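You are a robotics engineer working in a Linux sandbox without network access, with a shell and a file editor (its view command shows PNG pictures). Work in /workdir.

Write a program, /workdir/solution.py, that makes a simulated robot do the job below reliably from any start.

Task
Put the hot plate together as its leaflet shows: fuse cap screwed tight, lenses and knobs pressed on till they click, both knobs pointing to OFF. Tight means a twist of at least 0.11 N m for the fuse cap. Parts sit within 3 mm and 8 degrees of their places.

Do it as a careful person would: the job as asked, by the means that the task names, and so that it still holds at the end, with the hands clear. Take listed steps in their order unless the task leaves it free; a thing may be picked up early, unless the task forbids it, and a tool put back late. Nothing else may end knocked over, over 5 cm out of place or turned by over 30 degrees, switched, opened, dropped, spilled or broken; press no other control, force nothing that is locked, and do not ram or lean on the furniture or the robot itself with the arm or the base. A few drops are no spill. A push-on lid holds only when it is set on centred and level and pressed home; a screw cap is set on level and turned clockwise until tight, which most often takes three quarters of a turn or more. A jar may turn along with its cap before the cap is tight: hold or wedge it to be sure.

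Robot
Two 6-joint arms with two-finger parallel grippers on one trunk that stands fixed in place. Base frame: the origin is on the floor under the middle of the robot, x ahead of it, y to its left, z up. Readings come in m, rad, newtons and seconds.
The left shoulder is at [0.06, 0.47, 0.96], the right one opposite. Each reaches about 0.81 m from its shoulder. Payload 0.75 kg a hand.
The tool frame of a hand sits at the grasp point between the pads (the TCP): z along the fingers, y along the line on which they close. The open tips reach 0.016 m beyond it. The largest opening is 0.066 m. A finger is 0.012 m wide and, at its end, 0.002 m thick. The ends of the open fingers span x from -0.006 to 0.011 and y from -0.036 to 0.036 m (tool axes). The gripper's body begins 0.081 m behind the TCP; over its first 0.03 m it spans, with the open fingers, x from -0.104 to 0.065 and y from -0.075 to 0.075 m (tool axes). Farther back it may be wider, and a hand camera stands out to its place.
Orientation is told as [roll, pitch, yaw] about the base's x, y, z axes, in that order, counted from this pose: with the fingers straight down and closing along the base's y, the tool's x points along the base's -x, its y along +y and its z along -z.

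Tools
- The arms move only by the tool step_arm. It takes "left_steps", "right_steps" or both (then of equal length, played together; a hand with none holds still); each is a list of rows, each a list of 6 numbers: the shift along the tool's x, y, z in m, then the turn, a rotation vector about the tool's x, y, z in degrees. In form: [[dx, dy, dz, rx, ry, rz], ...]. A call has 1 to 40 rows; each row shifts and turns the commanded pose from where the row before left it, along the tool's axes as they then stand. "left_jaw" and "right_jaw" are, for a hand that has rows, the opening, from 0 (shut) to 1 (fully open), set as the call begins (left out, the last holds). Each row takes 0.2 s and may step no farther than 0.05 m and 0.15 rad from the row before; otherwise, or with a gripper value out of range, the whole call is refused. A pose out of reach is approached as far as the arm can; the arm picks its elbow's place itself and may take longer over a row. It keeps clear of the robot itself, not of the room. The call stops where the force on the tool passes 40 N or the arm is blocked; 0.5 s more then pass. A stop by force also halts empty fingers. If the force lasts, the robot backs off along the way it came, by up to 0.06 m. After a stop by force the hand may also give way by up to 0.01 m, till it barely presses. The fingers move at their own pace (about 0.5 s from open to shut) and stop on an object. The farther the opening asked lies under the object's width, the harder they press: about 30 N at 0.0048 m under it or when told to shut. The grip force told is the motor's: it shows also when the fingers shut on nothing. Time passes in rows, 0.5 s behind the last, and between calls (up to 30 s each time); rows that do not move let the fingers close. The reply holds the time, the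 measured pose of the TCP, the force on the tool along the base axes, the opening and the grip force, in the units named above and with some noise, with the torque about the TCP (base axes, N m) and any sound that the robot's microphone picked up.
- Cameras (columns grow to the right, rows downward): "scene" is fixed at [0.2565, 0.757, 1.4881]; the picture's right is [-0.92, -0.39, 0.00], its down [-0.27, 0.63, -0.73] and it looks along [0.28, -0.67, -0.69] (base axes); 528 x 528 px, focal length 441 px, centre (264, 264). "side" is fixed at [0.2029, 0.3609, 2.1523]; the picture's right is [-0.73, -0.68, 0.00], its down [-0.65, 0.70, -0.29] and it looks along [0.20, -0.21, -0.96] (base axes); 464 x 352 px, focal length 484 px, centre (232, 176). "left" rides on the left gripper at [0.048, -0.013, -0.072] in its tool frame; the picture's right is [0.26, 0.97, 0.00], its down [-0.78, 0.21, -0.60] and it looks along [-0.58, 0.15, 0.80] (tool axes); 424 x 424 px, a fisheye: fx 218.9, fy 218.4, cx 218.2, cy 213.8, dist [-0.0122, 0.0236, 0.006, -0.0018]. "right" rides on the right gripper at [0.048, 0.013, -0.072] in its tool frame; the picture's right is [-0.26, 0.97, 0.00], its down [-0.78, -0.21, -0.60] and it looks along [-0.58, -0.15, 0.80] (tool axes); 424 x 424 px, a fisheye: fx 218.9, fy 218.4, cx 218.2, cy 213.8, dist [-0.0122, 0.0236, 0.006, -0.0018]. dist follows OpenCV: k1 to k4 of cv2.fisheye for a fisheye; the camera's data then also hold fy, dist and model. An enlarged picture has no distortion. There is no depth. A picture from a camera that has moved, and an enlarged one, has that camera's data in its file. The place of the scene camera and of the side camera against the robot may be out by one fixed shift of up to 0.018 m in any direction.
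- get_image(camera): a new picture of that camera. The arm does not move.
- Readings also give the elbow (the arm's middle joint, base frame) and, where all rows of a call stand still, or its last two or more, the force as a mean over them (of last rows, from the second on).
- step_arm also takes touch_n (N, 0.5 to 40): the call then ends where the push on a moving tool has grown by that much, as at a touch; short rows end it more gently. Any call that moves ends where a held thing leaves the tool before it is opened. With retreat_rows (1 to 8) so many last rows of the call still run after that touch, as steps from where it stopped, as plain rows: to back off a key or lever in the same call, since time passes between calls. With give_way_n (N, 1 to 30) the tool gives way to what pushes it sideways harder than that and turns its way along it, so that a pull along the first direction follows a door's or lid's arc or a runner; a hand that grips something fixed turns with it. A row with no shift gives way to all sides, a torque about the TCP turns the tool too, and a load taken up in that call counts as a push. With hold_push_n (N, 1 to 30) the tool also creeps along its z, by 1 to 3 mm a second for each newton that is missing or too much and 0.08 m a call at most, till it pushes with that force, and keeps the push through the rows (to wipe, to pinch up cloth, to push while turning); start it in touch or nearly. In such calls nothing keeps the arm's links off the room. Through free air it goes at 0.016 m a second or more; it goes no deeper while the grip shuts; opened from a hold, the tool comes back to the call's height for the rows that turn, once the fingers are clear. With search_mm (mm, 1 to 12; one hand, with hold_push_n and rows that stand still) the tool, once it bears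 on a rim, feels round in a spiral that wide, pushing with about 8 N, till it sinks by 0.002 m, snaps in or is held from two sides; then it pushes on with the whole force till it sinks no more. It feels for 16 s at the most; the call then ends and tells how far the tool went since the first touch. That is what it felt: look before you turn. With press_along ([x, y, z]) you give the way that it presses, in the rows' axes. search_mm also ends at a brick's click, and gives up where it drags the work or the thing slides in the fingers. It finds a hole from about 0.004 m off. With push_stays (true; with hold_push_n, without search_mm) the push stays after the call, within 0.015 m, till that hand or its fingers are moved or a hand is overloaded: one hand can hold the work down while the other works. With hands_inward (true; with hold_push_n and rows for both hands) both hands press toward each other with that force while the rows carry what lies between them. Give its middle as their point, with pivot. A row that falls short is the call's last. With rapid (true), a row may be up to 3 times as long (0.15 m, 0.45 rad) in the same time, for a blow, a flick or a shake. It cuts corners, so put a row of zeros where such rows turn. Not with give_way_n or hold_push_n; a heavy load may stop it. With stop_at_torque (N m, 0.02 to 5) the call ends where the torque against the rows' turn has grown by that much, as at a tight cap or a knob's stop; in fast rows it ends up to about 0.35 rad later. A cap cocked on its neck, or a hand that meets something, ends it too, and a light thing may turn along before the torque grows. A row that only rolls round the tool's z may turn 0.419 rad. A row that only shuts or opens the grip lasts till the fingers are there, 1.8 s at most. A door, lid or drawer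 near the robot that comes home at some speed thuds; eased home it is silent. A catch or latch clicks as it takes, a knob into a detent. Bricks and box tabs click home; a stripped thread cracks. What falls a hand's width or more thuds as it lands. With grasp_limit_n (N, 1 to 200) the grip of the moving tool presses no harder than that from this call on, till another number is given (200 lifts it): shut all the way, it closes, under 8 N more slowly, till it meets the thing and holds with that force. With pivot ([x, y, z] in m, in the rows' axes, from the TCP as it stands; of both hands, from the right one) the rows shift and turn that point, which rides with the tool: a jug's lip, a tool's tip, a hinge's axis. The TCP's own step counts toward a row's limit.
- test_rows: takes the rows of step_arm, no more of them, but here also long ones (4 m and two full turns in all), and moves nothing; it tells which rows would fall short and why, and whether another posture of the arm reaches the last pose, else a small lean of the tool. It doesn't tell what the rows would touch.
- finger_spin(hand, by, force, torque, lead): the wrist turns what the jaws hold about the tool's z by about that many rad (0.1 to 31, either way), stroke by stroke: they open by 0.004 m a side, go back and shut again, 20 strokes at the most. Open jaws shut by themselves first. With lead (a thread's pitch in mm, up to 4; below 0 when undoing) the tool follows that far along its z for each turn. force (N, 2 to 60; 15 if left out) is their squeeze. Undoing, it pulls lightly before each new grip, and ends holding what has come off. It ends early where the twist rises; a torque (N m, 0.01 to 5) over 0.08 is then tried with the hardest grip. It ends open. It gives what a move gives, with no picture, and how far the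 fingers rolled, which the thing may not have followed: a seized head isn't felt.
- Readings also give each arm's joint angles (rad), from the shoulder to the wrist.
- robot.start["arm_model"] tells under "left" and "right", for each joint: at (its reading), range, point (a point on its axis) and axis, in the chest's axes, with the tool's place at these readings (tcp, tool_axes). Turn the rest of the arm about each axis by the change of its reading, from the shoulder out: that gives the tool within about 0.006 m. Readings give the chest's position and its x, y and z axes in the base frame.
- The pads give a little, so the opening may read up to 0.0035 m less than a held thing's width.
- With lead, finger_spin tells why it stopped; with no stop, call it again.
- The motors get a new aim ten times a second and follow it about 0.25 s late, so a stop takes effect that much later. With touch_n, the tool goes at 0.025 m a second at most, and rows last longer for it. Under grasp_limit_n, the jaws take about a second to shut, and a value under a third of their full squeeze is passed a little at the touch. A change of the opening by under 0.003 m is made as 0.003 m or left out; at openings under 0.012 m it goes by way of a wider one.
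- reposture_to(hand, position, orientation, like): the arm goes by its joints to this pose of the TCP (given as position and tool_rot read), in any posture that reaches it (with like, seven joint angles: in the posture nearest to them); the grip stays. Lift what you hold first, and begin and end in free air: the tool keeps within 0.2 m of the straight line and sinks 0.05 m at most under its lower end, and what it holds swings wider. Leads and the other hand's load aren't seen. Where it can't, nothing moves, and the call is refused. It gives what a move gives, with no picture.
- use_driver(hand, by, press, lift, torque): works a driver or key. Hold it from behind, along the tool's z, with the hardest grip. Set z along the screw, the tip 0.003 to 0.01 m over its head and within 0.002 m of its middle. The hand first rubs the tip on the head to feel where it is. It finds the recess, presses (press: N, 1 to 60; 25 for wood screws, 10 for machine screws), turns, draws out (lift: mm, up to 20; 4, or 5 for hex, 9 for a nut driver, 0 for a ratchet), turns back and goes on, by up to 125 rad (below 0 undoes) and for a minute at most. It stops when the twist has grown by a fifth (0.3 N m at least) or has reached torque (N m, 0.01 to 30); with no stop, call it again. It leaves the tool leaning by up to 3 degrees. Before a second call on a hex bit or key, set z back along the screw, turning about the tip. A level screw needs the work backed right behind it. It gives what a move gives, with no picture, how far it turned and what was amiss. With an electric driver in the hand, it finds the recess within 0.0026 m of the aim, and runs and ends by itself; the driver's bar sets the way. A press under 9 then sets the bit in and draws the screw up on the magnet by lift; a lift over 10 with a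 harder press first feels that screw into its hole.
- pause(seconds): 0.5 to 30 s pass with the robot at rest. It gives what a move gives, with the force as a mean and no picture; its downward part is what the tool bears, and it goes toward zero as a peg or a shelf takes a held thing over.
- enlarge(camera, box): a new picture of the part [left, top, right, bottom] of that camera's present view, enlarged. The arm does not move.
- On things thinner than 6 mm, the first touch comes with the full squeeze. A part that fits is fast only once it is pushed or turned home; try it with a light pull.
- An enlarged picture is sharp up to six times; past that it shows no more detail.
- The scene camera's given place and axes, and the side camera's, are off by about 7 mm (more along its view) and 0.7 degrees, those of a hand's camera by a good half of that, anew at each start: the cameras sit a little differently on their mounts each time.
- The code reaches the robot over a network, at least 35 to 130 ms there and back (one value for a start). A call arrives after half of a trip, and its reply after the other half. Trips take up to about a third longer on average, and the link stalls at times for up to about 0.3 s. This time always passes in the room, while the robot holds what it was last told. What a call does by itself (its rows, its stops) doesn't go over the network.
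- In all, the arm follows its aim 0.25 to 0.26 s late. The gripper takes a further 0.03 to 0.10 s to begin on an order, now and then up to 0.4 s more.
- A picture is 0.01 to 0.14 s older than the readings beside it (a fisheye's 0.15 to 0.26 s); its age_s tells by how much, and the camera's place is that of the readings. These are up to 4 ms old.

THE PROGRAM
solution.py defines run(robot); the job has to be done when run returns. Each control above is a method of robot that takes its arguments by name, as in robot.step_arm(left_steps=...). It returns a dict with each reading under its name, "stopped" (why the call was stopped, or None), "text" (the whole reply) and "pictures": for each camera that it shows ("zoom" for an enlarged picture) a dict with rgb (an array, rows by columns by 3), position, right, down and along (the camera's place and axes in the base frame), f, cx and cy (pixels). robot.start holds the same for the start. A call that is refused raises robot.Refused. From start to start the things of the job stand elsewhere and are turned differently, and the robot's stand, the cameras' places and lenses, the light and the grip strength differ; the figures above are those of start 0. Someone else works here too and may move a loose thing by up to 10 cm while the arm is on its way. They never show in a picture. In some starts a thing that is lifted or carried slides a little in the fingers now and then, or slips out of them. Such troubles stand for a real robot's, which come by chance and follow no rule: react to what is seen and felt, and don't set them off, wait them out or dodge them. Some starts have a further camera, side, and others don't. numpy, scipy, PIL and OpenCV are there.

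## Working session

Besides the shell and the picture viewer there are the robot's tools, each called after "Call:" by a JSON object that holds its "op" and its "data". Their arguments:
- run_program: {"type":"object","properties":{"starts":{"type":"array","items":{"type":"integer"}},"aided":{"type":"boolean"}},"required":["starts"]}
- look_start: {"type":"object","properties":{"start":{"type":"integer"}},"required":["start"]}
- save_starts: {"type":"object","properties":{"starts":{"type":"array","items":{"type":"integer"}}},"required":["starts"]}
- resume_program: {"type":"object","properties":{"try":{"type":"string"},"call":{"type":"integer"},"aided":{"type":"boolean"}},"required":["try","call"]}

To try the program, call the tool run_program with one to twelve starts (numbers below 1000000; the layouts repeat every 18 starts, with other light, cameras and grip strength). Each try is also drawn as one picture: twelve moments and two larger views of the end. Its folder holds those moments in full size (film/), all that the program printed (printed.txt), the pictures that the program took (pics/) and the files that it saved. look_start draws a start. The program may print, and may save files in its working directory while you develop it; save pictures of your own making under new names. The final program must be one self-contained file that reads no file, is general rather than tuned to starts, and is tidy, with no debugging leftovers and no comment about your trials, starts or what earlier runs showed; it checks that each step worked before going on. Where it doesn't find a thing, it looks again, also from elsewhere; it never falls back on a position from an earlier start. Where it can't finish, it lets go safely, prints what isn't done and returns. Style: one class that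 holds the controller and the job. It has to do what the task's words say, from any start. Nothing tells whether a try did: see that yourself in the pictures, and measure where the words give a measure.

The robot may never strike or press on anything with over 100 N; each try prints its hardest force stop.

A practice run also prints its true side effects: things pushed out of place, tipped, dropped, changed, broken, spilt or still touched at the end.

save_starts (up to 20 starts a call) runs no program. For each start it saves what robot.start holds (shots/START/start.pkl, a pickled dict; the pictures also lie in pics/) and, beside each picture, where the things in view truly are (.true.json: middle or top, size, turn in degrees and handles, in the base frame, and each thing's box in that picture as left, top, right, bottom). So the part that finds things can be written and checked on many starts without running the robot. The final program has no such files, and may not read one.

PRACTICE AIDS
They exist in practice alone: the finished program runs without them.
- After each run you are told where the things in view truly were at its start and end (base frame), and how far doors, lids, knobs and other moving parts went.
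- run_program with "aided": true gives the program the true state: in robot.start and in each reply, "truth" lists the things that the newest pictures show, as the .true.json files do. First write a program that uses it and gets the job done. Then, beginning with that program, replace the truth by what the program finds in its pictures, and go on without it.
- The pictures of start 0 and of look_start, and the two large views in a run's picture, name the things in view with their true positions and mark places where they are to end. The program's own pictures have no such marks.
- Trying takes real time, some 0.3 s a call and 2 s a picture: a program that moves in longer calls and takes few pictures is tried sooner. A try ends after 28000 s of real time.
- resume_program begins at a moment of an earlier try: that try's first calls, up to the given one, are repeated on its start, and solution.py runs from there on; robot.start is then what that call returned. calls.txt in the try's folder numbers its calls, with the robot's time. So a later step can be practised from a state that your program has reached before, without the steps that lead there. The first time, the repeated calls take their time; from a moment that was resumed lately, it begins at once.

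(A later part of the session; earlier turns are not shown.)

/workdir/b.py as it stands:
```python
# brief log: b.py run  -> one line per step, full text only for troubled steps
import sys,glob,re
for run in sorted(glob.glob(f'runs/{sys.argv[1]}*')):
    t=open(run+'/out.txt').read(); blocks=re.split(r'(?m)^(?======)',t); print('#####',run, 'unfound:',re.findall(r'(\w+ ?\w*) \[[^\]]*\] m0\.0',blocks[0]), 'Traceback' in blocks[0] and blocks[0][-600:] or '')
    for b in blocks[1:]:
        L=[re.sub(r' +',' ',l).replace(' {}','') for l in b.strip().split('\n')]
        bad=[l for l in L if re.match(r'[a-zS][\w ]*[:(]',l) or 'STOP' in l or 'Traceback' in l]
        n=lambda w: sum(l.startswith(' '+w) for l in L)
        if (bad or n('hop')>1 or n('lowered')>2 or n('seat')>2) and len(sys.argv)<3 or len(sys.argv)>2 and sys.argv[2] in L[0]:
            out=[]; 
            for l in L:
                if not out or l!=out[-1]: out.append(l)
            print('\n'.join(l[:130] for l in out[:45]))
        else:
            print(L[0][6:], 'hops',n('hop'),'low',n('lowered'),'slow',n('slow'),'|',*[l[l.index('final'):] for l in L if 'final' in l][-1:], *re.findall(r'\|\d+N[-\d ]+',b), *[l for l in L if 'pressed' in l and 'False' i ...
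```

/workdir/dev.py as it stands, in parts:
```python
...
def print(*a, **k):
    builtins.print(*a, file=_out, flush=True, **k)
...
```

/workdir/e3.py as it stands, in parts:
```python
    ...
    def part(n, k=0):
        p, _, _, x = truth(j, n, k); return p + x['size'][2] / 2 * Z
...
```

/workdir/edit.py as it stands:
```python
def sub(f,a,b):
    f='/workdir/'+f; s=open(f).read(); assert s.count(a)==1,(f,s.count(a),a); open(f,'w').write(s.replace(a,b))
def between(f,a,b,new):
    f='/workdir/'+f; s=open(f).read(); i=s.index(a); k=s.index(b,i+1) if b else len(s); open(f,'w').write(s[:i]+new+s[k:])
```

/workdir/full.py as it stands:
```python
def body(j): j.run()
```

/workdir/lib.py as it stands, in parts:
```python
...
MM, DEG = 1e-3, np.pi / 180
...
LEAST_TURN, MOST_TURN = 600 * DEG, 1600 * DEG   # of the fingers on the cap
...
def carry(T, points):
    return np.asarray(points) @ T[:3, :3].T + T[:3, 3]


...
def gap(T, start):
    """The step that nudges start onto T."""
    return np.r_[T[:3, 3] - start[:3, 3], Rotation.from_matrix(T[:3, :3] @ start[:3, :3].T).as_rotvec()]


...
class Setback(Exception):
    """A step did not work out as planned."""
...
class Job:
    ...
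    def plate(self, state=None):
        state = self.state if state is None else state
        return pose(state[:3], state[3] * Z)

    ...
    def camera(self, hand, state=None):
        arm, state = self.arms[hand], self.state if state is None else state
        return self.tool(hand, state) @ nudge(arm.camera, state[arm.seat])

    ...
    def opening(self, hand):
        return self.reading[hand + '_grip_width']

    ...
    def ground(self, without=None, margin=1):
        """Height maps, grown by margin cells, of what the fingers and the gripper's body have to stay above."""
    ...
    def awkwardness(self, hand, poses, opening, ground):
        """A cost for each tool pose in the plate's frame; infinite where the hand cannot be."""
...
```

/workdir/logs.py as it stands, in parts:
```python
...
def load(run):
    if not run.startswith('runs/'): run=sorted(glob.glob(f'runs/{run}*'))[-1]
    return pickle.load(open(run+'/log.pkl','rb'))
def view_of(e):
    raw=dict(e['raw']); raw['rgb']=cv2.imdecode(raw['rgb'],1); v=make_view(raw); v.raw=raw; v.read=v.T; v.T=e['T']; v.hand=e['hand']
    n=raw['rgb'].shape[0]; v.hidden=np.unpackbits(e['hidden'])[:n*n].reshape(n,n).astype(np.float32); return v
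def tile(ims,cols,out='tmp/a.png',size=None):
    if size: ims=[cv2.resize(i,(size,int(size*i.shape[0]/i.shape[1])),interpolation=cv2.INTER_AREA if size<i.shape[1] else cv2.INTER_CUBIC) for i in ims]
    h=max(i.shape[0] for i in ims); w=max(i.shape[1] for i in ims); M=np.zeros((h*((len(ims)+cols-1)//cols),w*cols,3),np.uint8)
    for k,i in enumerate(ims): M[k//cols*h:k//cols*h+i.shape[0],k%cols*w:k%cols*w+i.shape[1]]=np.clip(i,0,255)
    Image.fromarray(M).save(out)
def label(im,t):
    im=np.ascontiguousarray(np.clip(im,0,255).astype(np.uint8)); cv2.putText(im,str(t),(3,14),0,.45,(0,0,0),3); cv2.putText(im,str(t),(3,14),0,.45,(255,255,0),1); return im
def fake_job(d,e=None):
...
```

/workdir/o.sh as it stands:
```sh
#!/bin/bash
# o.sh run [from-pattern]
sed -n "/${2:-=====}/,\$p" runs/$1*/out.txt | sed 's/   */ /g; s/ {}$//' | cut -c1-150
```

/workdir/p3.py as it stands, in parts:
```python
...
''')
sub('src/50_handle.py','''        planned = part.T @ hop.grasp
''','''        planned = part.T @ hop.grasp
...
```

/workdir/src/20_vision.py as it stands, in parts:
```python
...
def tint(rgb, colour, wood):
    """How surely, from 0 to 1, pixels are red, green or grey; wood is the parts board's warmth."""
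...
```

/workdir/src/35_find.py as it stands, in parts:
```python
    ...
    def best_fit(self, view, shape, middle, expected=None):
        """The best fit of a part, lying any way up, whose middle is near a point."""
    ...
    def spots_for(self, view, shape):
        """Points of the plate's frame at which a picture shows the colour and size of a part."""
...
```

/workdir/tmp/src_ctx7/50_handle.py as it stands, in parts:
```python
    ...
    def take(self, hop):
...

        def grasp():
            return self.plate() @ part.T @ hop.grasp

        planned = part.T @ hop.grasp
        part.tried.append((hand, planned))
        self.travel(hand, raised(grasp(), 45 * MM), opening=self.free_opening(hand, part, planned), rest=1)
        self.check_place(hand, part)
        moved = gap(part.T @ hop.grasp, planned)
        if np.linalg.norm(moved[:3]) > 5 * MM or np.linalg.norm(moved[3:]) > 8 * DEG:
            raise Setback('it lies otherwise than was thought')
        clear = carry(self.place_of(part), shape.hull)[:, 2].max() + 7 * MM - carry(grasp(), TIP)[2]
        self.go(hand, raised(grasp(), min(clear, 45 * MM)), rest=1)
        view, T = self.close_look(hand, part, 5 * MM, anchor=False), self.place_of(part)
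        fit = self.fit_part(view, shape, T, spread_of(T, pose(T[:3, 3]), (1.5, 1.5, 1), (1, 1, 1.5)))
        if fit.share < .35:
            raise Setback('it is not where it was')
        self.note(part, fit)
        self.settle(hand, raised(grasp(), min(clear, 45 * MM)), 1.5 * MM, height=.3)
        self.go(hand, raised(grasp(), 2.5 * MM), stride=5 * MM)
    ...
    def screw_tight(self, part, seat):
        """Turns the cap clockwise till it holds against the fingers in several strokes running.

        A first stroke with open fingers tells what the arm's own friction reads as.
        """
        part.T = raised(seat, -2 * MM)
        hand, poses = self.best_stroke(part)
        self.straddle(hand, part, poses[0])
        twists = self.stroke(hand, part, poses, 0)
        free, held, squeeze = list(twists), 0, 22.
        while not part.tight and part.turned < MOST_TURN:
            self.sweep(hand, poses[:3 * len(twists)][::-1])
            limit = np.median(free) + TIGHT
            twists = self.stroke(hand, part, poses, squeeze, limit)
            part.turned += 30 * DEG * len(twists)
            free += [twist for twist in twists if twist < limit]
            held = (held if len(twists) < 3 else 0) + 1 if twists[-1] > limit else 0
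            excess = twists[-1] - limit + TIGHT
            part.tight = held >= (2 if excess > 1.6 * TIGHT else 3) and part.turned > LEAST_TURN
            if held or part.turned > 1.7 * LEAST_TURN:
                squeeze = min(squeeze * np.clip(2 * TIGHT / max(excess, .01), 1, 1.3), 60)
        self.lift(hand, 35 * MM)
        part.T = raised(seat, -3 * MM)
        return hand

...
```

```bash
cd /workdir && python3 - <<'EOF'
from edit import *
sub('src/50_handle.py',"            if held or part.turned > 1.7 * LEAST_TURN:","            if held > 1 or part.turned > 1.7 * LEAST_TURN:")
sub('src/50_handle.py',"""        moved = gap(part.T @ hop.grasp, planned)
        if np.linalg.norm(moved[:3]) > 5 * MM or np.linalg.norm(moved[3:]) > 8 * DEG:
            raise Setback('it lies otherwise than was thought')
""","""        shift, turn = np.linalg.norm(gap(part.T @ hop.grasp, planned).reshape(2, 3), axis=1)
        cramped = np.isinf(self.awkwardness(hand, (part.T @ hop.grasp)[None], self.opening(hand), self.ground(part))[0])
        if shift > (4 * MM if cramped else 10 * MM) or turn > 8 * DEG:
            raise Setback('it lies otherwise than was thought')
""")
EOF
./build.sh full.py
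```

```text
(no output)
```

Call:
{"op": "run_program", "data": {"starts": [53,46,58,30], "aided": true}}

```text
start 53: the program ran to its end; ended at 911 s after 652 calls; force stops 0; side effects: none; picture: runs/027_start53/film.png
truly, at the start (base frame, m): large chrome bowl middle [0.38, 0.27, 0.768], turned -90.0 degrees; large heating element middle [0.558, 0.27, 0.77], turned -90.0 degrees; small chrome bowl middle [0.38, -0.36, 0.768], turned -90.0 degrees; small heating element middle [0.55, -0.375, 0.77], turned 117.0 degrees; cartridge fuse middle [0.327, -0.025, 0.776], turned -90.0 degrees; control knob middle [0.329, 0.15, 0.763], turned -65.0 degrees; control knob middle [0.311, -0.245, 0.763], turned 127.0 degrees; red lamp lens middle [0.286, -0.014, 0.748], turned 0.0 degrees; red lamp lens middle [0.3, 0.019, 0.76], turned 167.0 degrees; green lamp lens middle [0.297, -0.05, 0.76], turned 57.0 degrees; fuse cap middle [0.302, -0.189, 0.764], turned 76.0 degrees; hot plate middle [0.512, -0.045, 0.788], turned -90.0 degrees; hot plate parts board middle [0.475, -0.045, 0.755], turned -90.0 degrees
truly, at the end (base frame, m): large chrome bowl middle [0.521, 0.051, 0.806], turned -58.0 degrees; large heating element middle [0.537, 0.049, 0.814], turned -89.0 degrees; small chrome bowl middle [0.523, -0.15, 0.806], turned -79.0 degrees; small heating element middle [0.54, -0.15, 0.814], turned -89.0 degrees; control knob middle [0.408, 0.049, 0.823], turned -88.0 degrees; control knob middle [0.41, -0.151, 0.823], turned -92.0 degrees; red lamp lens middle [0.411, -0.215, 0.82], turned -45.0 degrees; red lamp lens middle [0.407, 0.113, 0.82], turned 178.0 degrees; green lamp lens middle [0.41, -0.083, 0.82], turned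 37.0 degrees; fuse cap middle [0.409, -0.025, 0.824], turned -22.0 degrees; folded teal t-shirt middle [0.485, 0.485, 0.771], turned -89.0 degrees; folded teal t-shirt middle [0.495, 0.489, 0.75], turned -91.0 degrees; bamboo tray middle [0.45, -0.62, 0.755], turned -90.0 degrees; scouring salt tub middle [0.655, -0.5, 0.773], turned -90.0 degrees; palm brush middle [0.655, -0.57, 0.771], turned -90.0 degrees

start 46: the program ran to its end; ended at 922 s after 607 calls; force stops 0; side effects: none; picture: runs/027_start46/film.png
truly, at the start (base frame, m): large chrome bowl middle [0.38, 0.32, 0.768], turned -90.0 degrees; large heating element middle [0.558, 0.32, 0.77], turned -90.0 degrees; small chrome bowl middle [0.38, -0.31, 0.768], turned -90.0 degrees; small heating element middle [0.558, -0.31, 0.77], turned -90.0 degrees; cartridge fuse middle [0.327, 0.025, 0.776], turned -90.0 degrees; control knob middle [0.284, 0.2, 0.758], turned -90.0 degrees; control knob middle [0.309, -0.206, 0.763], turned 102.0 degrees; red lamp lens middle [0.299, 0.08, 0.76], turned -104.0 degrees; red lamp lens middle [0.338, 0.212, 0.76], turned -107.0 degrees; green lamp lens middle [0.314, -0.106, 0.76], turned -85.0 degrees; fuse cap middle [0.315, -0.054, 0.764], turned 167.0 degrees; hot plate middle [0.512, 0.005, 0.788], turned -90.0 degrees; hot plate parts board middle [0.475, 0.005, 0.755], turned -90.0 degrees; scouring salt tub middle [0.655, -0.45, 0.773], turned -90.0 degrees
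truly, at the end (base frame, m): large chrome bowl middle [0.523, 0.101, 0.806], turned -130.0 degrees; large heating element middle [0.54, 0.101, 0.814], turned -90.0 degrees; small chrome bowl middle [0.524, -0.098, 0.806], turned -120.0 degrees; small heating element middle [0.539, -0.1, 0.814], turned -90.0 degrees; control knob middle [0.411, 0.101, 0.823], turned -88.0 degrees; control knob middle [0.411, -0.099, 0.823], turned -92.0 degrees; red lamp lens middle [0.411, -0.163, 0.82], turned -135.0 degrees; red lamp lens middle [0.411, 0.165, 0.82], turned -108.0 degrees; green lamp lens middle [0.411, -0.031, 0.82], turned -88.0 degrees; fuse cap middle [0.411, 0.027, 0.825], turned 159.0 degrees; folded teal t-shirt middle [0.485, 0.535, 0.771], turned -89.0 degrees; bamboo tray middle [0.45, -0.57, 0.755], turned -90.0 degrees; folded teal t-shirt middle [0.495, 0.539, 0.75], turned -91.0 degrees; scouring salt tub middle [0.655, -0.45, 0.773], turned -90.0 degrees; palm brush middle [0.655, -0.52, 0.771], turned -90.0 degrees; pan wax tin middle [0.655, -0.595, 0.758], turned -90.0 degrees

start 58: the program ran to its end; ended at 831 s after 626 calls; force stops 0; side effects: none; picture: runs/027_start58/film.png
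truly, at the start (base frame, m): large chrome bowl middle [0.38, 0.37, 0.768], turned -90.0 degrees; large heating element middle [0.606, 0.371, 0.766], turned -179.0 degrees; small chrome bowl middle [0.337, -0.277, 0.768], turned -7.0 degrees; small heating element middle [0.558, -0.26, 0.77], turned -90.0 degrees; cartridge fuse middle [0.327, 0.075, 0.776], turned -90.0 degrees; control knob middle [0.329, 0.25, 0.763], turned -65.0 degrees; control knob middle [0.338, -0.068, 0.763], turned 21.0 degrees; red lamp lens middle [0.298, 0.141, 0.76], turned -87.0 degrees; red lamp lens middle [0.317, 0.175, 0.76], turned -48.0 degrees; green lamp lens middle [0.446, -0.358, 0.76], turned -106.0 degrees; fuse cap middle [0.326, 0.015, 0.764], turned 39.0 degrees; hot plate middle [0.512, 0.055, 0.788], turned -90.0 degrees; hot plate parts board middle [0.475, 0.055, 0.755], turned -90.0 degrees
truly, at the end (base frame, m): large chrome bowl middle [0.523, 0.151, 0.806], turned -103.0 degrees; large heating element middle [0.539, 0.152, 0.814], turned -90.0 degrees; small chrome bowl middle [0.522, -0.049, 0.806], turned -65.0 degrees; small heating element middle [0.539, -0.049, 0.814], turned -90.0 degrees; control knob middle [0.411, 0.152, 0.823], turned -90.0 degrees; control knob middle [0.41, -0.048, 0.823], turned -95.0 degrees; red lamp lens middle [0.41, -0.112, 0.82], turned 1.0 degrees; red lamp lens middle [0.411, 0.216, 0.82], turned -83.0 degrees; green lamp lens middle [0.41, 0.02, 0.82], turned -47.0 degrees; fuse cap middle [0.411, 0.078, 0.824], turned -71.0 degrees; bamboo tray middle [0.45, -0.52, 0.755], turned -90.0 degrees; folded teal t-shirt middle [0.485, 0.585, 0.771], turned -89.0 degrees; folded teal t-shirt middle [0.495, 0.589, 0.75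], turned -91.0 degrees; palm brush middle [0.655, -0.47, 0.771], turned -90.0 degrees; scouring salt tub middle [0.655, -0.4, 0.773], turned -90.0 degrees; pan wax tin middle [0.655, -0.545, 0.758], turned -90.0 degrees

start 30: the program ran to its end; ended at 826 s after 633 calls; force stops 0; side effects: none; picture: runs/027_start30/film.png
truly, at the start (base frame, m): large chrome bowl middle [0.43, 0.27, 0.768], turned -90.0 degrees; large heating element middle [0.608, 0.27, 0.77], turned -90.0 degrees; small chrome bowl middle [0.451, -0.413, 0.768], turned 91.0 degrees; small heating element middle [0.608, -0.36, 0.77], turned -90.0 degrees; cartridge fuse middle [0.377, -0.025, 0.776], turned -90.0 degrees; control knob middle [0.379, 0.15, 0.763], turned -65.0 degrees; control knob middle [0.355, -0.276, 0.763], turned -115.0 degrees; red lamp lens middle [0.336, -0.13, 0.748], turned 35.0 degrees; red lamp lens middle [0.386, 0.093, 0.76], turned -98.0 degrees; green lamp lens middle [0.351, 0.009, 0.76], turned -125.0 degrees; fuse cap middle [0.53, -0.275, 0.764], turned -90.0 degrees; hot plate middle [0.562, -0.045, 0.788], turned -90.0 degrees; hot plate parts board middle [0.525, -0.045, 0.755], turned -90.0 degrees
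truly, at the end (base frame, m): large chrome bowl middle [0.573, 0.05, 0.806], turned -150.0 degrees; large heating element middle [0.591, 0.05, 0.814], turned -90.0 degrees; small chrome bowl middle [0.573, -0.15, 0.806], turned 141.0 degrees; small heating element middle [0.591, -0.148, 0.814], turned -90.0 degrees; control knob middle [0.461, 0.051, 0.823], turned -86.0 degrees; control knob middle [0.461, -0.149, 0.823], turned -92.0 degrees; red lamp lens middle [0.461, -0.213, 0.82], turned 67.0 degrees; red lamp lens middle [0.461, 0.115, 0.82], turned -128.0 degrees; green lamp lens middle [0.461, -0.081, 0.82], turned -135.0 degrees; fuse cap middle [0.461, -0.023, 0.824], turned 147.0 degrees; folded teal t-shirt middle [0.535, 0.486, 0.771], turned -89.0 degrees; folded teal t-shirt middle [0.545, 0.49, 0.75], turned -91.0 degrees; bamboo tray middle [0.5, -0.62, 0.755], turned -90.0 degrees; scouring salt tub middle [0.705, -0.5, 0.773], turned -90.0 degrees
```

```bash
cd /workdir; python3 b.py 027 | cut -c1-170
```

```text
##### runs/027_start30 unfound: [] 
large bowl t 166 call 19 hops 1 low 1 slow 1 | final tilt 20 > 20 
small bowl t 206 call 53 hops 1 low 1 slow 0 | final tilt 5 > 5 
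large element t 241 call 80 hops 1 low 1 slow 0 | final tilt 30 > 30 
small element t 286 call 116 hops 1 low 2 slow 0 | final tilt 15 > 15 
fuse t 328 call 148 hops 1 low 1 slow 1 | final tilt 10 > 10 
fuse cap t 366 call 182 hops 1 low 1 slow 0 | final tilt 10 > 10 |0N -2 -4 -0 1     |22N 4 1 -1 6  |22N 1 -2 -5 6     |22N 2 1 2 4  |22N 7 -6 4 2  |22N 1 1 2 8  |22N 4 1 
red lens t 587 call 316 hops 1 low 1 slow 0 | final tilt 0 > 0 
green lens t 634 call 351 hops 1 low 1 slow 0 | final tilt 5 > 5 
red lens t 685 call 387 hops 1 low 1 slow 0 | final tilt 5 > 5 
knob t 727 call 420 hops 1 low 1 slow 0 | final tilt 10 > 10 
knob t 771 call 450 hops 1 low 1 slow 0 | final tilt 0 > 0 The hot plate is put together.
##### runs/027_start46 unfound: ['small bowl'] 
large bowl t 230 call 17 hops 1 low 1 slow 1 | final tilt 0 > 0 
small bowl t 273 call 52 hops 1 low 1 slow 0 | final tilt 0 > 0 
large element t 395 call 98 hops 1 low 1 slow 0 | final tilt 10 > 10 
small element t 435 call 130 hops 1 low 1 slow 0 | final tilt 10 > 10 
fuse t 471 call 156 hops 1 low 1 slow 0 | final tilt 5 > 5 
fuse cap t 512 call 187 hops 1 low 2 slow 0 | final tilt 10 > 10 |0N 2  |22N 1 4 5 -0  |22N 4 1 4 3     |22N 5 1 3 -2     |22N 8 -3 -0 5  |22N -1 4 3 5  |22N -2 3 2 3  |2
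red lens t 720 call 316 hops 1 low 1 slow 0 | final tilt 0 > 0 
green lens t 750 call 338 hops 1 low 1 slow 0 | final tilt 5 > 5 
red lens t 793 call 368 hops 1 low 1 slow 0 | final tilt 10 > 10 
knob t 830 call 399 hops 1 low 1 slow 0 | final tilt 22 > 10 
knob t 870 call 424 hops 1 low 1 slow 0 | final tilt 5 > 5 The hot plate is put together.
##### runs/027_start53 unfound: [] 
large bowl t 211 call 17 hops 1 low 1 slow 1 | final tilt 5 > 5 
small bowl t 252 call 51 hops 1 low 1 slow 0 | final tilt 0 > 0 
large element t 288 call 80 hops 1 low 2 slow 0 | final tilt 20 > 20 
small element t 341 call 122 hops 1 low 1 slow 1 | final tilt 5 > 5 
fuse t 382 call 151 hops 1 low 2 slow 1 | final tilt 5 > 5 
===== fuse cap t 421 call 187
 hop left cost 15.5 [-186. 249. -47.] tilt 45 > 46
 best #77 fuse cap True s0.69 m2.21 [-209. -144. -59.] tilt 0 -1.5 -3.0 -24.5
fuse cap: it lies otherwise than was thought
 hop right cost 0.2 final tilt 5 > 5
 best #79 fuse cap True s0.64 m2.19 [-209. -144. -60.] tilt 0 0.2 0.2 -1.3
 taken #80 s0.59 25.4 31.0
 grip #82 s0.85 0.6 0.4 0.2 1.5 -2.1 -0.0
 grip #84 s0.67 0.1 0.2 0.2 -0.2 0.2 0.0
 lowered 0.4 -0.3 -0.0 F 10.7
 seat #86 s0.68 0.3 -0.2 -0.3 -0.5 0.1 170.0 []
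 slow settle 7 call 233
 |0N -2 |22N -4 -2 5 8 |22N 1 2 -0 2 |22N -2 -2 3 6 |22N 1 -4 8 9 |22N 1 -5 6 5 |22N -4 -1 -1 2 |22N -1 -4 -2 22 |22N 17 |29N 36 s
 TRUE fuse cap [-99.8 21. 12. ] foot 0.0 top 25.0 yaw 68.0 tilt 0
red lens t 653 call 316 hops 1 low 1 slow 0 | final tilt 0 > 0 
green lens t 698 call 349 hops 1 low 1 slow 0 | final tilt 0 > 0 
===== red lens t 737 call 375
 hop right cost 11.8 [-184. -233. -52.] tilt 5 > 5
 best #119 red lens True s0.69 m2.18 [-215. 35. -64.] tilt 90 -0.7 2.5 -0.3
 slow settle 6 call 385
 taken #120 s0.68 14.8 31.0
 grip #122 s0.70 -0.6 0.3 0.8 -1.0 -0.7 2.0
 grip #124 s0.70 0.0 -0.0 0.0 -0.0 -0.0 0.1
 lowered 1.1 -0.2 0.5 F 20.6
 hop right cost 6.5 final tilt 50 > 40
 best #126 red lens True s0.78 m2.17 [-182. -231. -52.] tilt 90 0.8 1.8 -0.9
 taken #127 s0.89 14.8 30.9
 grip #129 s0.67 -1.2 -0.5 -1.7 5.5 3.3 0.8
 grip #131 s0.80 -0.8 -0.1 -1.1 1.6 2.0 0.0
 lowered -0.8 1.5 1.5 F 8.4
 pressed True n 5 drift [ 1.1 -1.7 -2.8] F 23.3 ['snap']
 seat #133 s0.98 0.5 -0.6 1.1 -2.8 -2.8 -46.6 ['snap']
 TRUE red lens [ -97.8 -169. 8. ] foot 0.0 top 16.0 yaw 45.0 tilt 0
 TRUE red lens [-101.8 159. 8. ] foot 0.0 top 16.0 yaw 268.0 tilt 0
knob t 816 call 426 hops 1 low 1 slow 0 | final tilt 0 > 0 
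knob t 859 call 456 hops 1 low 1 slow 0 | final tilt 0 > 0 The hot plate is put together.
##### runs/027_start58 unfound: [] 
large bowl t 171 call 17 hops 1 low 1 slow 0 | final tilt 1 > 0 
small bowl t 209 call 49 hops 1 low 1 slow 0 | final tilt 10 > 10 
===== large element t 248 call 83
 hop left cost 1.8 final tilt 19 > 15
 best #34 large element True s0.76 m1.35 [ 89. 332. -63.] tilt 19 1.4 0.0 1.1
large element: something is in the way of the fingers
 hop left cost 2.1 final tilt 18 > 15
 best #36 large element True s0.78 m1.50 [ 90. 332. -64.] tilt 19 2.0 -0.4 -1.3
 slow settle 7 call 101
 taken #37 s0.74 24.8 23.4
 grip #38 s0.71 -1.8 -3.3 -1.0 -2.0 1.7 2.0
 grip #39 s0.68 0.1 0.1 1.0 0.0 0.0 -0.1
 lowered 0.2 0.9 0.7 F 1.1
 grip #40 s0.62 -0.7 -1.0 -0.6 -0.6 0.4 0.7
 worked in 0 -0.0 0.5 0.3 -0.3 0.1 0.4
 seat #41 s0.61 -0.4 0.4 0.2 -0.2 0.1 0.5 []
 TRUE large element [28.2 96. 2. ] foot -14.0 top 18.0 yaw 0.0 tilt 0
small element t 312 call 120 hops 1 low 1 slow 1 | final tilt 20 > 20 
fuse t 353 call 155 hops 1 low 1 slow 0 | final tilt 0 > 0 
fuse cap t 389 call 184 hops 1 low 1 slow 0 | final tilt 0 > 0 |0N 6 3 3 3     |22N 3 7 7 6     |22N -0 5 3 2  |22N 7 7 2 -0     |22N 6 5 1 4  |22N 6 4 3 11  |22N 9 5 3 5
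===== red lens t 574 call 297
 hop left cost 0.0 final tilt 0 > 0
 best #79 red lens False s0.57 m0.77 [-216. 117. -53.] tilt 84 -22.7 -1.0 6.4
red lens: it is not where it was
 search red lens
 best #82 red lens True s0.91 m2.35 [-158. 83. -60.] tilt 0
 hop left cost 0.4 final tilt 5 > 5
 best #84 red lens True s1.00 m2.40 [-157. 82. -60.] tilt 0 0.9 -0.5 0.1
 taken #85 s1.00 14.6 22.8
 grip #87 s0.70 1.6 -1.2 0.6 -0.4 0.1 0.0
 grip #89 s0.80 0.8 0.1 0.3 0.5 -0.0 0.0
 lowered 3.2 0.3 1.9 F 12.9
 pressed True n 5 drift [ 0.1 0.4 -1. ] F 17.9 ['snap']
 unanchored #90 (60, 111)
 unanchored #92 (60, 111)
 best #93 red lens True s0.94 m2.13 [-97. 160. 1.] tilt 0 0.1 0.0 -0.5
 seat #91 s0.97 2.9 0.5 0.8 -0.1 0.1 -39.3 ['snap']
 TRUE red lens [-98.8 160. 8. ] foot 0.0 top 16.0 yaw 7.0 tilt 0
green lens t 620 call 329 hops 1 low 1 slow 0 | final tilt 15 > 15 
===== red lens t 663 call 363
 hop right cost 2.0 final tilt 25 > 25
 best #104 red lens True s0.96 m2.42 [-212. 86. -60.] tilt 0 0.4 1.5 0.3
 taken #105 s0.91 15.1 23.2
 grip #107 s0.50 1.6 -0.2 2.5 0.2 -0.4 0.1
red lens: it cannot be set in as it is held
 lowered 0.6 0.4 0.3 F 4.2
 hop right cost 2.7 final tilt 20 > 20
 best #109 red lens True s0.98 m2.51 [-211. 88. -59.] tilt 0 0.8 2.4 -0.1
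 slow settle 9 call 397
 taken #110 s0.94 14.9 23.2
 grip #112 s0.97 1.1 -1.0 -0.6 0.2 0.4 0.2
 grip #114 s0.97 0.3 -0.3 0.5 -0.0 0.1 0.0
 lowered -0.2 -0.1 2.5 F 6.1
 pressed True n 1 drift [ 0.4 0.5 -1.4] F 11.3 ['snap']
 seat #116 s0.94 0.1 0.2 1.1 0.0 0.2 90.4 ['snap']
 TRUE red lens [ -99.8 -168. 8. ] foot 0.0 top 16.0 yaw 91.0 tilt 0
 TRUE red lens [-98.8 160. 8. ] foot 0.0 top 16.0 yaw 7.0 tilt 0
knob t 734 call 415 hops 1 low 1 slow 0 | final tilt 0 > 0 
knob t 775 call 444 hops 1 low 1 slow 0 | final tilt 0 > 0 The hot plate is put together.
```

```bash
cd /workdir && for r in runs/027_* runs/025_start5[07] runs/025_start65; do echo $r; sed -n '/===== knob/,$p' $r/out.txt | grep -E "seat|TRUE|grip|\|" | sed 's/  */ /g' | cut -c1-100 | awk '{printf "%s;", $0} END {print ""}' | sed 's/foot[^y]*//g; s/tilt 0 {}//g'; done; head -32 runs/027_start46/out.txt | cut -c1-200;  ./o.sh 027_start46 "===== small bowl" | head -30
```

```text
runs/027_start30
 grip #121 s0.72 0.3 -0.1 0.4 -0.4 0.0 -2.7; grip #123 s0.71 -0.1 -0.2 -0.1 0.0 -0.0 0.1; seat #125 s0.69 0.1 -0.0 0.1 0.2 0.2 3.0 ['snap']; TRUE knob [-99.8 96. 11. ] yaw 4.0 ; grip #130 s0.72 1.3 0.3 0.0 0.8 -0.6 3.0; grip #132 s0.69 0.2 0.3 -0.3 0.2 -0.0 0.5; seat #134 s0.75 0.9 -0.3 0.6 -0.3 0.3 -2.1 ['snap']; TRUE knob [-99.8 96. 11. ] yaw 4.0 ; TRUE knob [ -99.8 -104. 11. ] yaw -2.0 ;
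runs/027_start46
 grip #128 s0.69 0.4 -0.3 -0.1 -0.8 -0.5 -2.0; grip #130 s0.67 -0.2 0.1 0.1 0.1 -0.2 0.1; seat #132 s0.72 0.0 -0.1 0.1 0.0 0.3 1.8 ['snap']; TRUE knob [-99.8 96. 11. ] yaw 2.0 ; grip #137 s0.77 -0.8 0.5 -1.7 -3.2 -0.5 -0.3; grip #139 s0.69 0.4 -0.0 0.3 -0.0 -0.1 1.2; seat #141 s0.65 0.0 -0.1 0.4 -0.3 0.1 -1.5 ['snap']; TRUE knob [-99.8 96. 11. ] yaw 2.0 ; TRUE knob [ -99.8 -104. 11. ] yaw -2.0 ;
runs/027_start53
 grip #138 s0.72 -0.2 -0.6 0.3 0.6 0.4 -0.8; grip #140 s0.72 0.4 0.2 0.2 0.0 0.0 0.1; seat #142 s0.70 0.4 -0.0 0.5 -0.3 -0.2 -0.2 ['snap']; TRUE knob [-100.8 95. 11. ] yaw 2.0 ; grip #147 s0.70 -0.4 0.1 0.4 -0.6 0.2 -3.7; grip #149 s0.74 0.0 0.1 0.1 0.0 0.1 -0.4; seat #151 s0.75 -0.0 -0.1 0.5 -0.5 -0.0 -2.0 ['snap']; TRUE knob [-100.8 95. 11. ] yaw 2.0 ; TRUE knob [ -98.8 -105. 11. ] yaw -2.0 ;
runs/027_start58
 grip #121 s0.75 0.5 -0.4 0.2 -0.0 -0.3 -0.9; grip #123 s0.77 -0.1 0.0 0.4 0.1 -0.1 0.4; seat #125 s0.69 0.6 0.3 0.1 0.2 0.1 0.2 ['snap']; TRUE knob [-98.8 96. 11. ] yaw 0.0 ; grip #130 s0.70 0.5 0.1 -0.0 1.7 -0.3 5.3; grip #132 s0.70 0.6 -0.3 0.3 -0.2 0.1 -0.6; seat #134 s0.64 0.4 -0.0 1.0 0.3 -0.1 -3.2 ['snap']; TRUE knob [-98.8 96. 11. ] yaw 0.0 ; TRUE knob [ -99.8 -104. 11. ] yaw -5.0 ;
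runs/025_start50
 grip #141 s0.74 -0.5 -1.8 0.9 0.2 0.7 -0.5; grip #143 s0.74 0.1 -0.2 0.2 0.1 0.0 -0.3; seat #145 s0.69 0.1 -0.1 0.4 -0.2 -0.2 1.3 ['snap']; TRUE knob [-99.8 96. 11. ] yaw 3.0 ; grip #150 s0.70 1.1 -1.0 0.3 -0.2 -0.5 -0.3; grip #152 s0.73 -0.1 0.0 -0.1 0.3 -0.3 0.9; seat #154 s0.65 0.6 0.1 1.1 -0.4 0.1 -1.4 ['snap']; TRUE knob [-99.8 96. 11. ] yaw 3.0 ; TRUE knob [ -99.8 -104. 11. ] yaw -1.0 ;
runs/025_start57
 grip #122 s0.71 0.1 0.0 2.1 -0.9 0.6 -3.4; grip #124 s0.71 -0.2 0.0 -1.1 0.0 -0.1 -0.3; seat #126 s0.68 0.0 -0.1 0.5 -0.8 -0.1 1.5 ['snap']; TRUE knob [-98.8 97. 11. ] yaw 4.0 ; grip #131 s0.66 0.5 0.8 0.6 1.3 -1.0 3.1; grip #133 s0.68 -0.0 -0.0 -0.1 0.1 0.4 0.5; seat #135 s0.67 0.1 0.1 0.8 0.5 -0.3 -1.7 ['snap']; TRUE knob [-98.8 97. 11. ] yaw 4.0 ; TRUE knob [ -99.8 -103. 11. ] yaw -4.0 ;
runs/025_start65
 grip #144 s0.71 -0.2 -0.0 0.4 -1.5 0.7 -3.4; grip #146 s0.70 0.0 0.1 0.0 0.5 0.0 1.3; seat #148 s0.74 0.0 0.0 0.1 0.3 0.0 2.2 ['snap']; TRUE knob [-99.8 96. 11. ] yaw 3.0 ; grip #153 s0.79 0.1 -0.0 0.2 -0.7 0.1 3.2; grip #155 s0.77 0.1 0.1 0.2 -0.0 -0.0 0.3; seat #157 s0.81 -0.1 0.2 0.4 -0.2 0.1 -0.6 ['snap']; TRUE knob [-99.8 96. 11. ] yaw 3.0 ; TRUE knob [ -99.8 -104. 11. ] yaw -1.0 ;
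  find_plate 0 True
    best #2 large bowl True s0.62 m2.04 [-133.  316.  -59.] tilt 0
    best #3 fuse True s0.76 m1.42 [-184.   18.  -60.] tilt 0
    best #4 fuse cap True s0.90 m2.63 [-196.  -62.  -60.] tilt 0
    best #4 knob True s0.55 m2.19 [-194.  -65.  -60.] tilt 0
    best #5 red lens True s0.97 m2.36 [-172.  207.  -60.] tilt 0
    best #6 green lens True s0.96 m2.52 [-197. -114.  -60.] tilt 0
    best #7 red lens True s0.91 m2.41 [-212.   74.  -60.] tilt 0
    best #8 knob True s0.75 m2.67 [-221.  194.  -60.] tilt 31
    best #9 fuse cap True s0.62 m1.59 [-245.  261.  -56.] tilt 96
    best #9 knob True s0.55 m1.43 [-241.  261.  -58.] tilt 96
    best #10 fuse cap True s0.72 m2.00 [-250.  323.  -59.] tilt 90
    best #12 fuse cap True s0.63 m1.50 [-241.  161.  -57.] tilt 97
    best #13 large element True s0.70 m1.50 [ 31. 316. -60.] tilt 0
    best #14 fuse cap True s0.69 m1.72 [-243.  445.  -59.] tilt 93
    best #15 fuse cap True s0.69 m1.71 [-243.  505.  -56.] tilt 93
    best #16 fuse cap True s0.67 m1.69 [-243.  311.  -60.] tilt 93
    best #16 knob True s0.59 m1.54 [-239.  311.  -62.] tilt 94
    best #17 fuse cap True s0.66 m1.68 [-243.  360.  -61.] tilt 93
    best #17 knob True s0.57 m1.49 [-239.  361.  -61.] tilt 93
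  fingers left True
    best #27 knob True s0.78 m3.10 [-202. -211.  -60.] tilt 0
    best #29 small element True s0.65 m1.33 [  31. -315.  -60.] tilt 0
  fingers right True
surveyed large bowl [-133, 316, -59] m2.0; small bowl [-184, 20, -60] m0.0; large element [31, 316, -60] m1.5; small element [31, -315, -60] m1.3; fuse [-184, 18, -60] m1.4; fuse cap [-196, -62, -60] 
===== large bowl t 230 call 17
  hop left cost 0.1 final tilt 0 > 0
    best #34 large bowl True s0.60 m2.13 [-132.  316.  -59.] tilt 0 1.1 -0.0 0.2
  taken #35 s0.71 3.2 28.0
  grip #36 s0.83 -2.1 5.2 -1.6 -0.1 0.3 4.9
  grip #37 s0.84 -0.0 -0.2 0.1 0.1 0.1 -0.0
    slow settle 6 call 35
===== small bowl t 273 call 52
 search small bowl
 best #48 small bowl True s0.71 m2.41 [-131. -315. -60.] tilt 0
 hop right cost 0.1 final tilt 0 > 0
 best #49 small bowl True s0.80 m2.54 [-133. -315. -60.] tilt 0 -2.8 0.2 0.1
 taken #50 s0.73 3.4 27.9
 grip #51 s0.77 3.1 -1.7 -1.0 -0.9 0.1 -1.7
 grip #52 s0.78 -0.1 -1.3 -3.7 -2.3 0.9 -0.0
 lowered 1.5 1.6 1.9 F 2.5
 seat #53 s0.83 1.1 0.7 0.7 -0.5 0.2 -29.9 []
 TRUE small bowl [ 13.2 -103. -6. ] foot -22.0 top 10.0 yaw -30.0 tilt 0
===== large element t 395 call 98
 hop left cost 0.5 final tilt 10 > 10
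 best #54 large element True s0.71 m1.47 [ 29. 315. -60.] tilt 0 -3.0 0.1 0.1
 taken #55 s0.70 25.3 28.5
 grip #56 s0.78 0.6 -0.5 0.2 -0.4 -0.1 0.5
 grip #57 s0.70 0.1 0.1 0.2 0.0 0.0 0.0
 lowered -0.1 0.2 0.9 F 4.5
 grip #58 s0.60 0.2 -0.3 -0.1 0.0 -0.3 0.3
 worked in 0 -0.5 0.2 0.7 0.1 -0.2 0.0
 seat #59 s0.59 0.2 -0.3 0.5 0.0 -0.3 0.5 []
 TRUE large element [29.2 96. 2. ] foot -14.0 top 18.0 yaw 0.0 tilt 0
===== small element t 435 call 130
 hop right cost 0.5 final tilt 10 > 10
 best #60 small element True s0.68 m1.29 [ 29. -315. -60.] tilt 0 -1.7 0.7 -0.2
 taken #61 s0.70 24.5 27.4
 grip #62 s0.66 -2.0 -1.1 0.1 -2.8 4.5 -2.1
 grip #63 s0.62 0.6 -0.5 0.3 0.2 0.0 -0.3
 lowered 0.4 0.7 0.5 F 3.2
 grip #64 s0.52 0.1 -0.1 -0.3 -0.1 -0.3 -0.9
```

```bash
cd /workdir && cat > t34.py <<'EOF'
from logs import *
run=sys.argv[1]; d=load(run); L=d['log']; n=max(k for k,e in enumerate(L) if e['tag']==''); ims=[]
for k,e in enumerate(L[:n]):
    if 'dist' not in e['raw'] or 'after' not in e or e['hand']!='right': continue
    j=fake_job(d,e); v=view_of(e); j.state=e['after']; v.T=j.camera(e['hand']); s=j.shapes['small bowl']
    sp=j.spots_for(v,s); print(k,round(j.wood,2),[(p*1e3).round().tolist() for p in sp[:5]])
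    f=j.best_fit(v,s,carry(j.plate(),[-.131,-.315,-.044])); print('   ',f.sure,round(f.share,2),f.seen,round(f.colour,2))
    ims+=[label(v.raw['rgb'].copy(),k), np.dstack([tint(v.rgb,'grey',j.wood)*255]*3)]
tile(ims[2:10],4,size=380)
EOF
python3 t34.py 027_start46
```

```text
25 0.38 [[-128.0, -320.0, -44.0], [42.0, -322.0, -44.0]]
    True 0.7 240 0.93
26 0.39 []
    True 0.64 165 0.86
28 0.36 [[-126.0, -322.0, -44.0]]
    False 0.53 240 0.8
29 0.36 [[42.0, -316.0, -44.0], [-108.0, -314.0, -44.0]]
    False 0.86 83 0.97
30 0.36 [[178.0, -292.0, -56.0], [138.0, -448.0, -56.0]]
    False 0.0 0 0.0
31 0.34 [[-240.0, -94.0, -56.0]]
    False 0.0 0 0.0
32 0.36 []
    False 0.0 0 0.0
```

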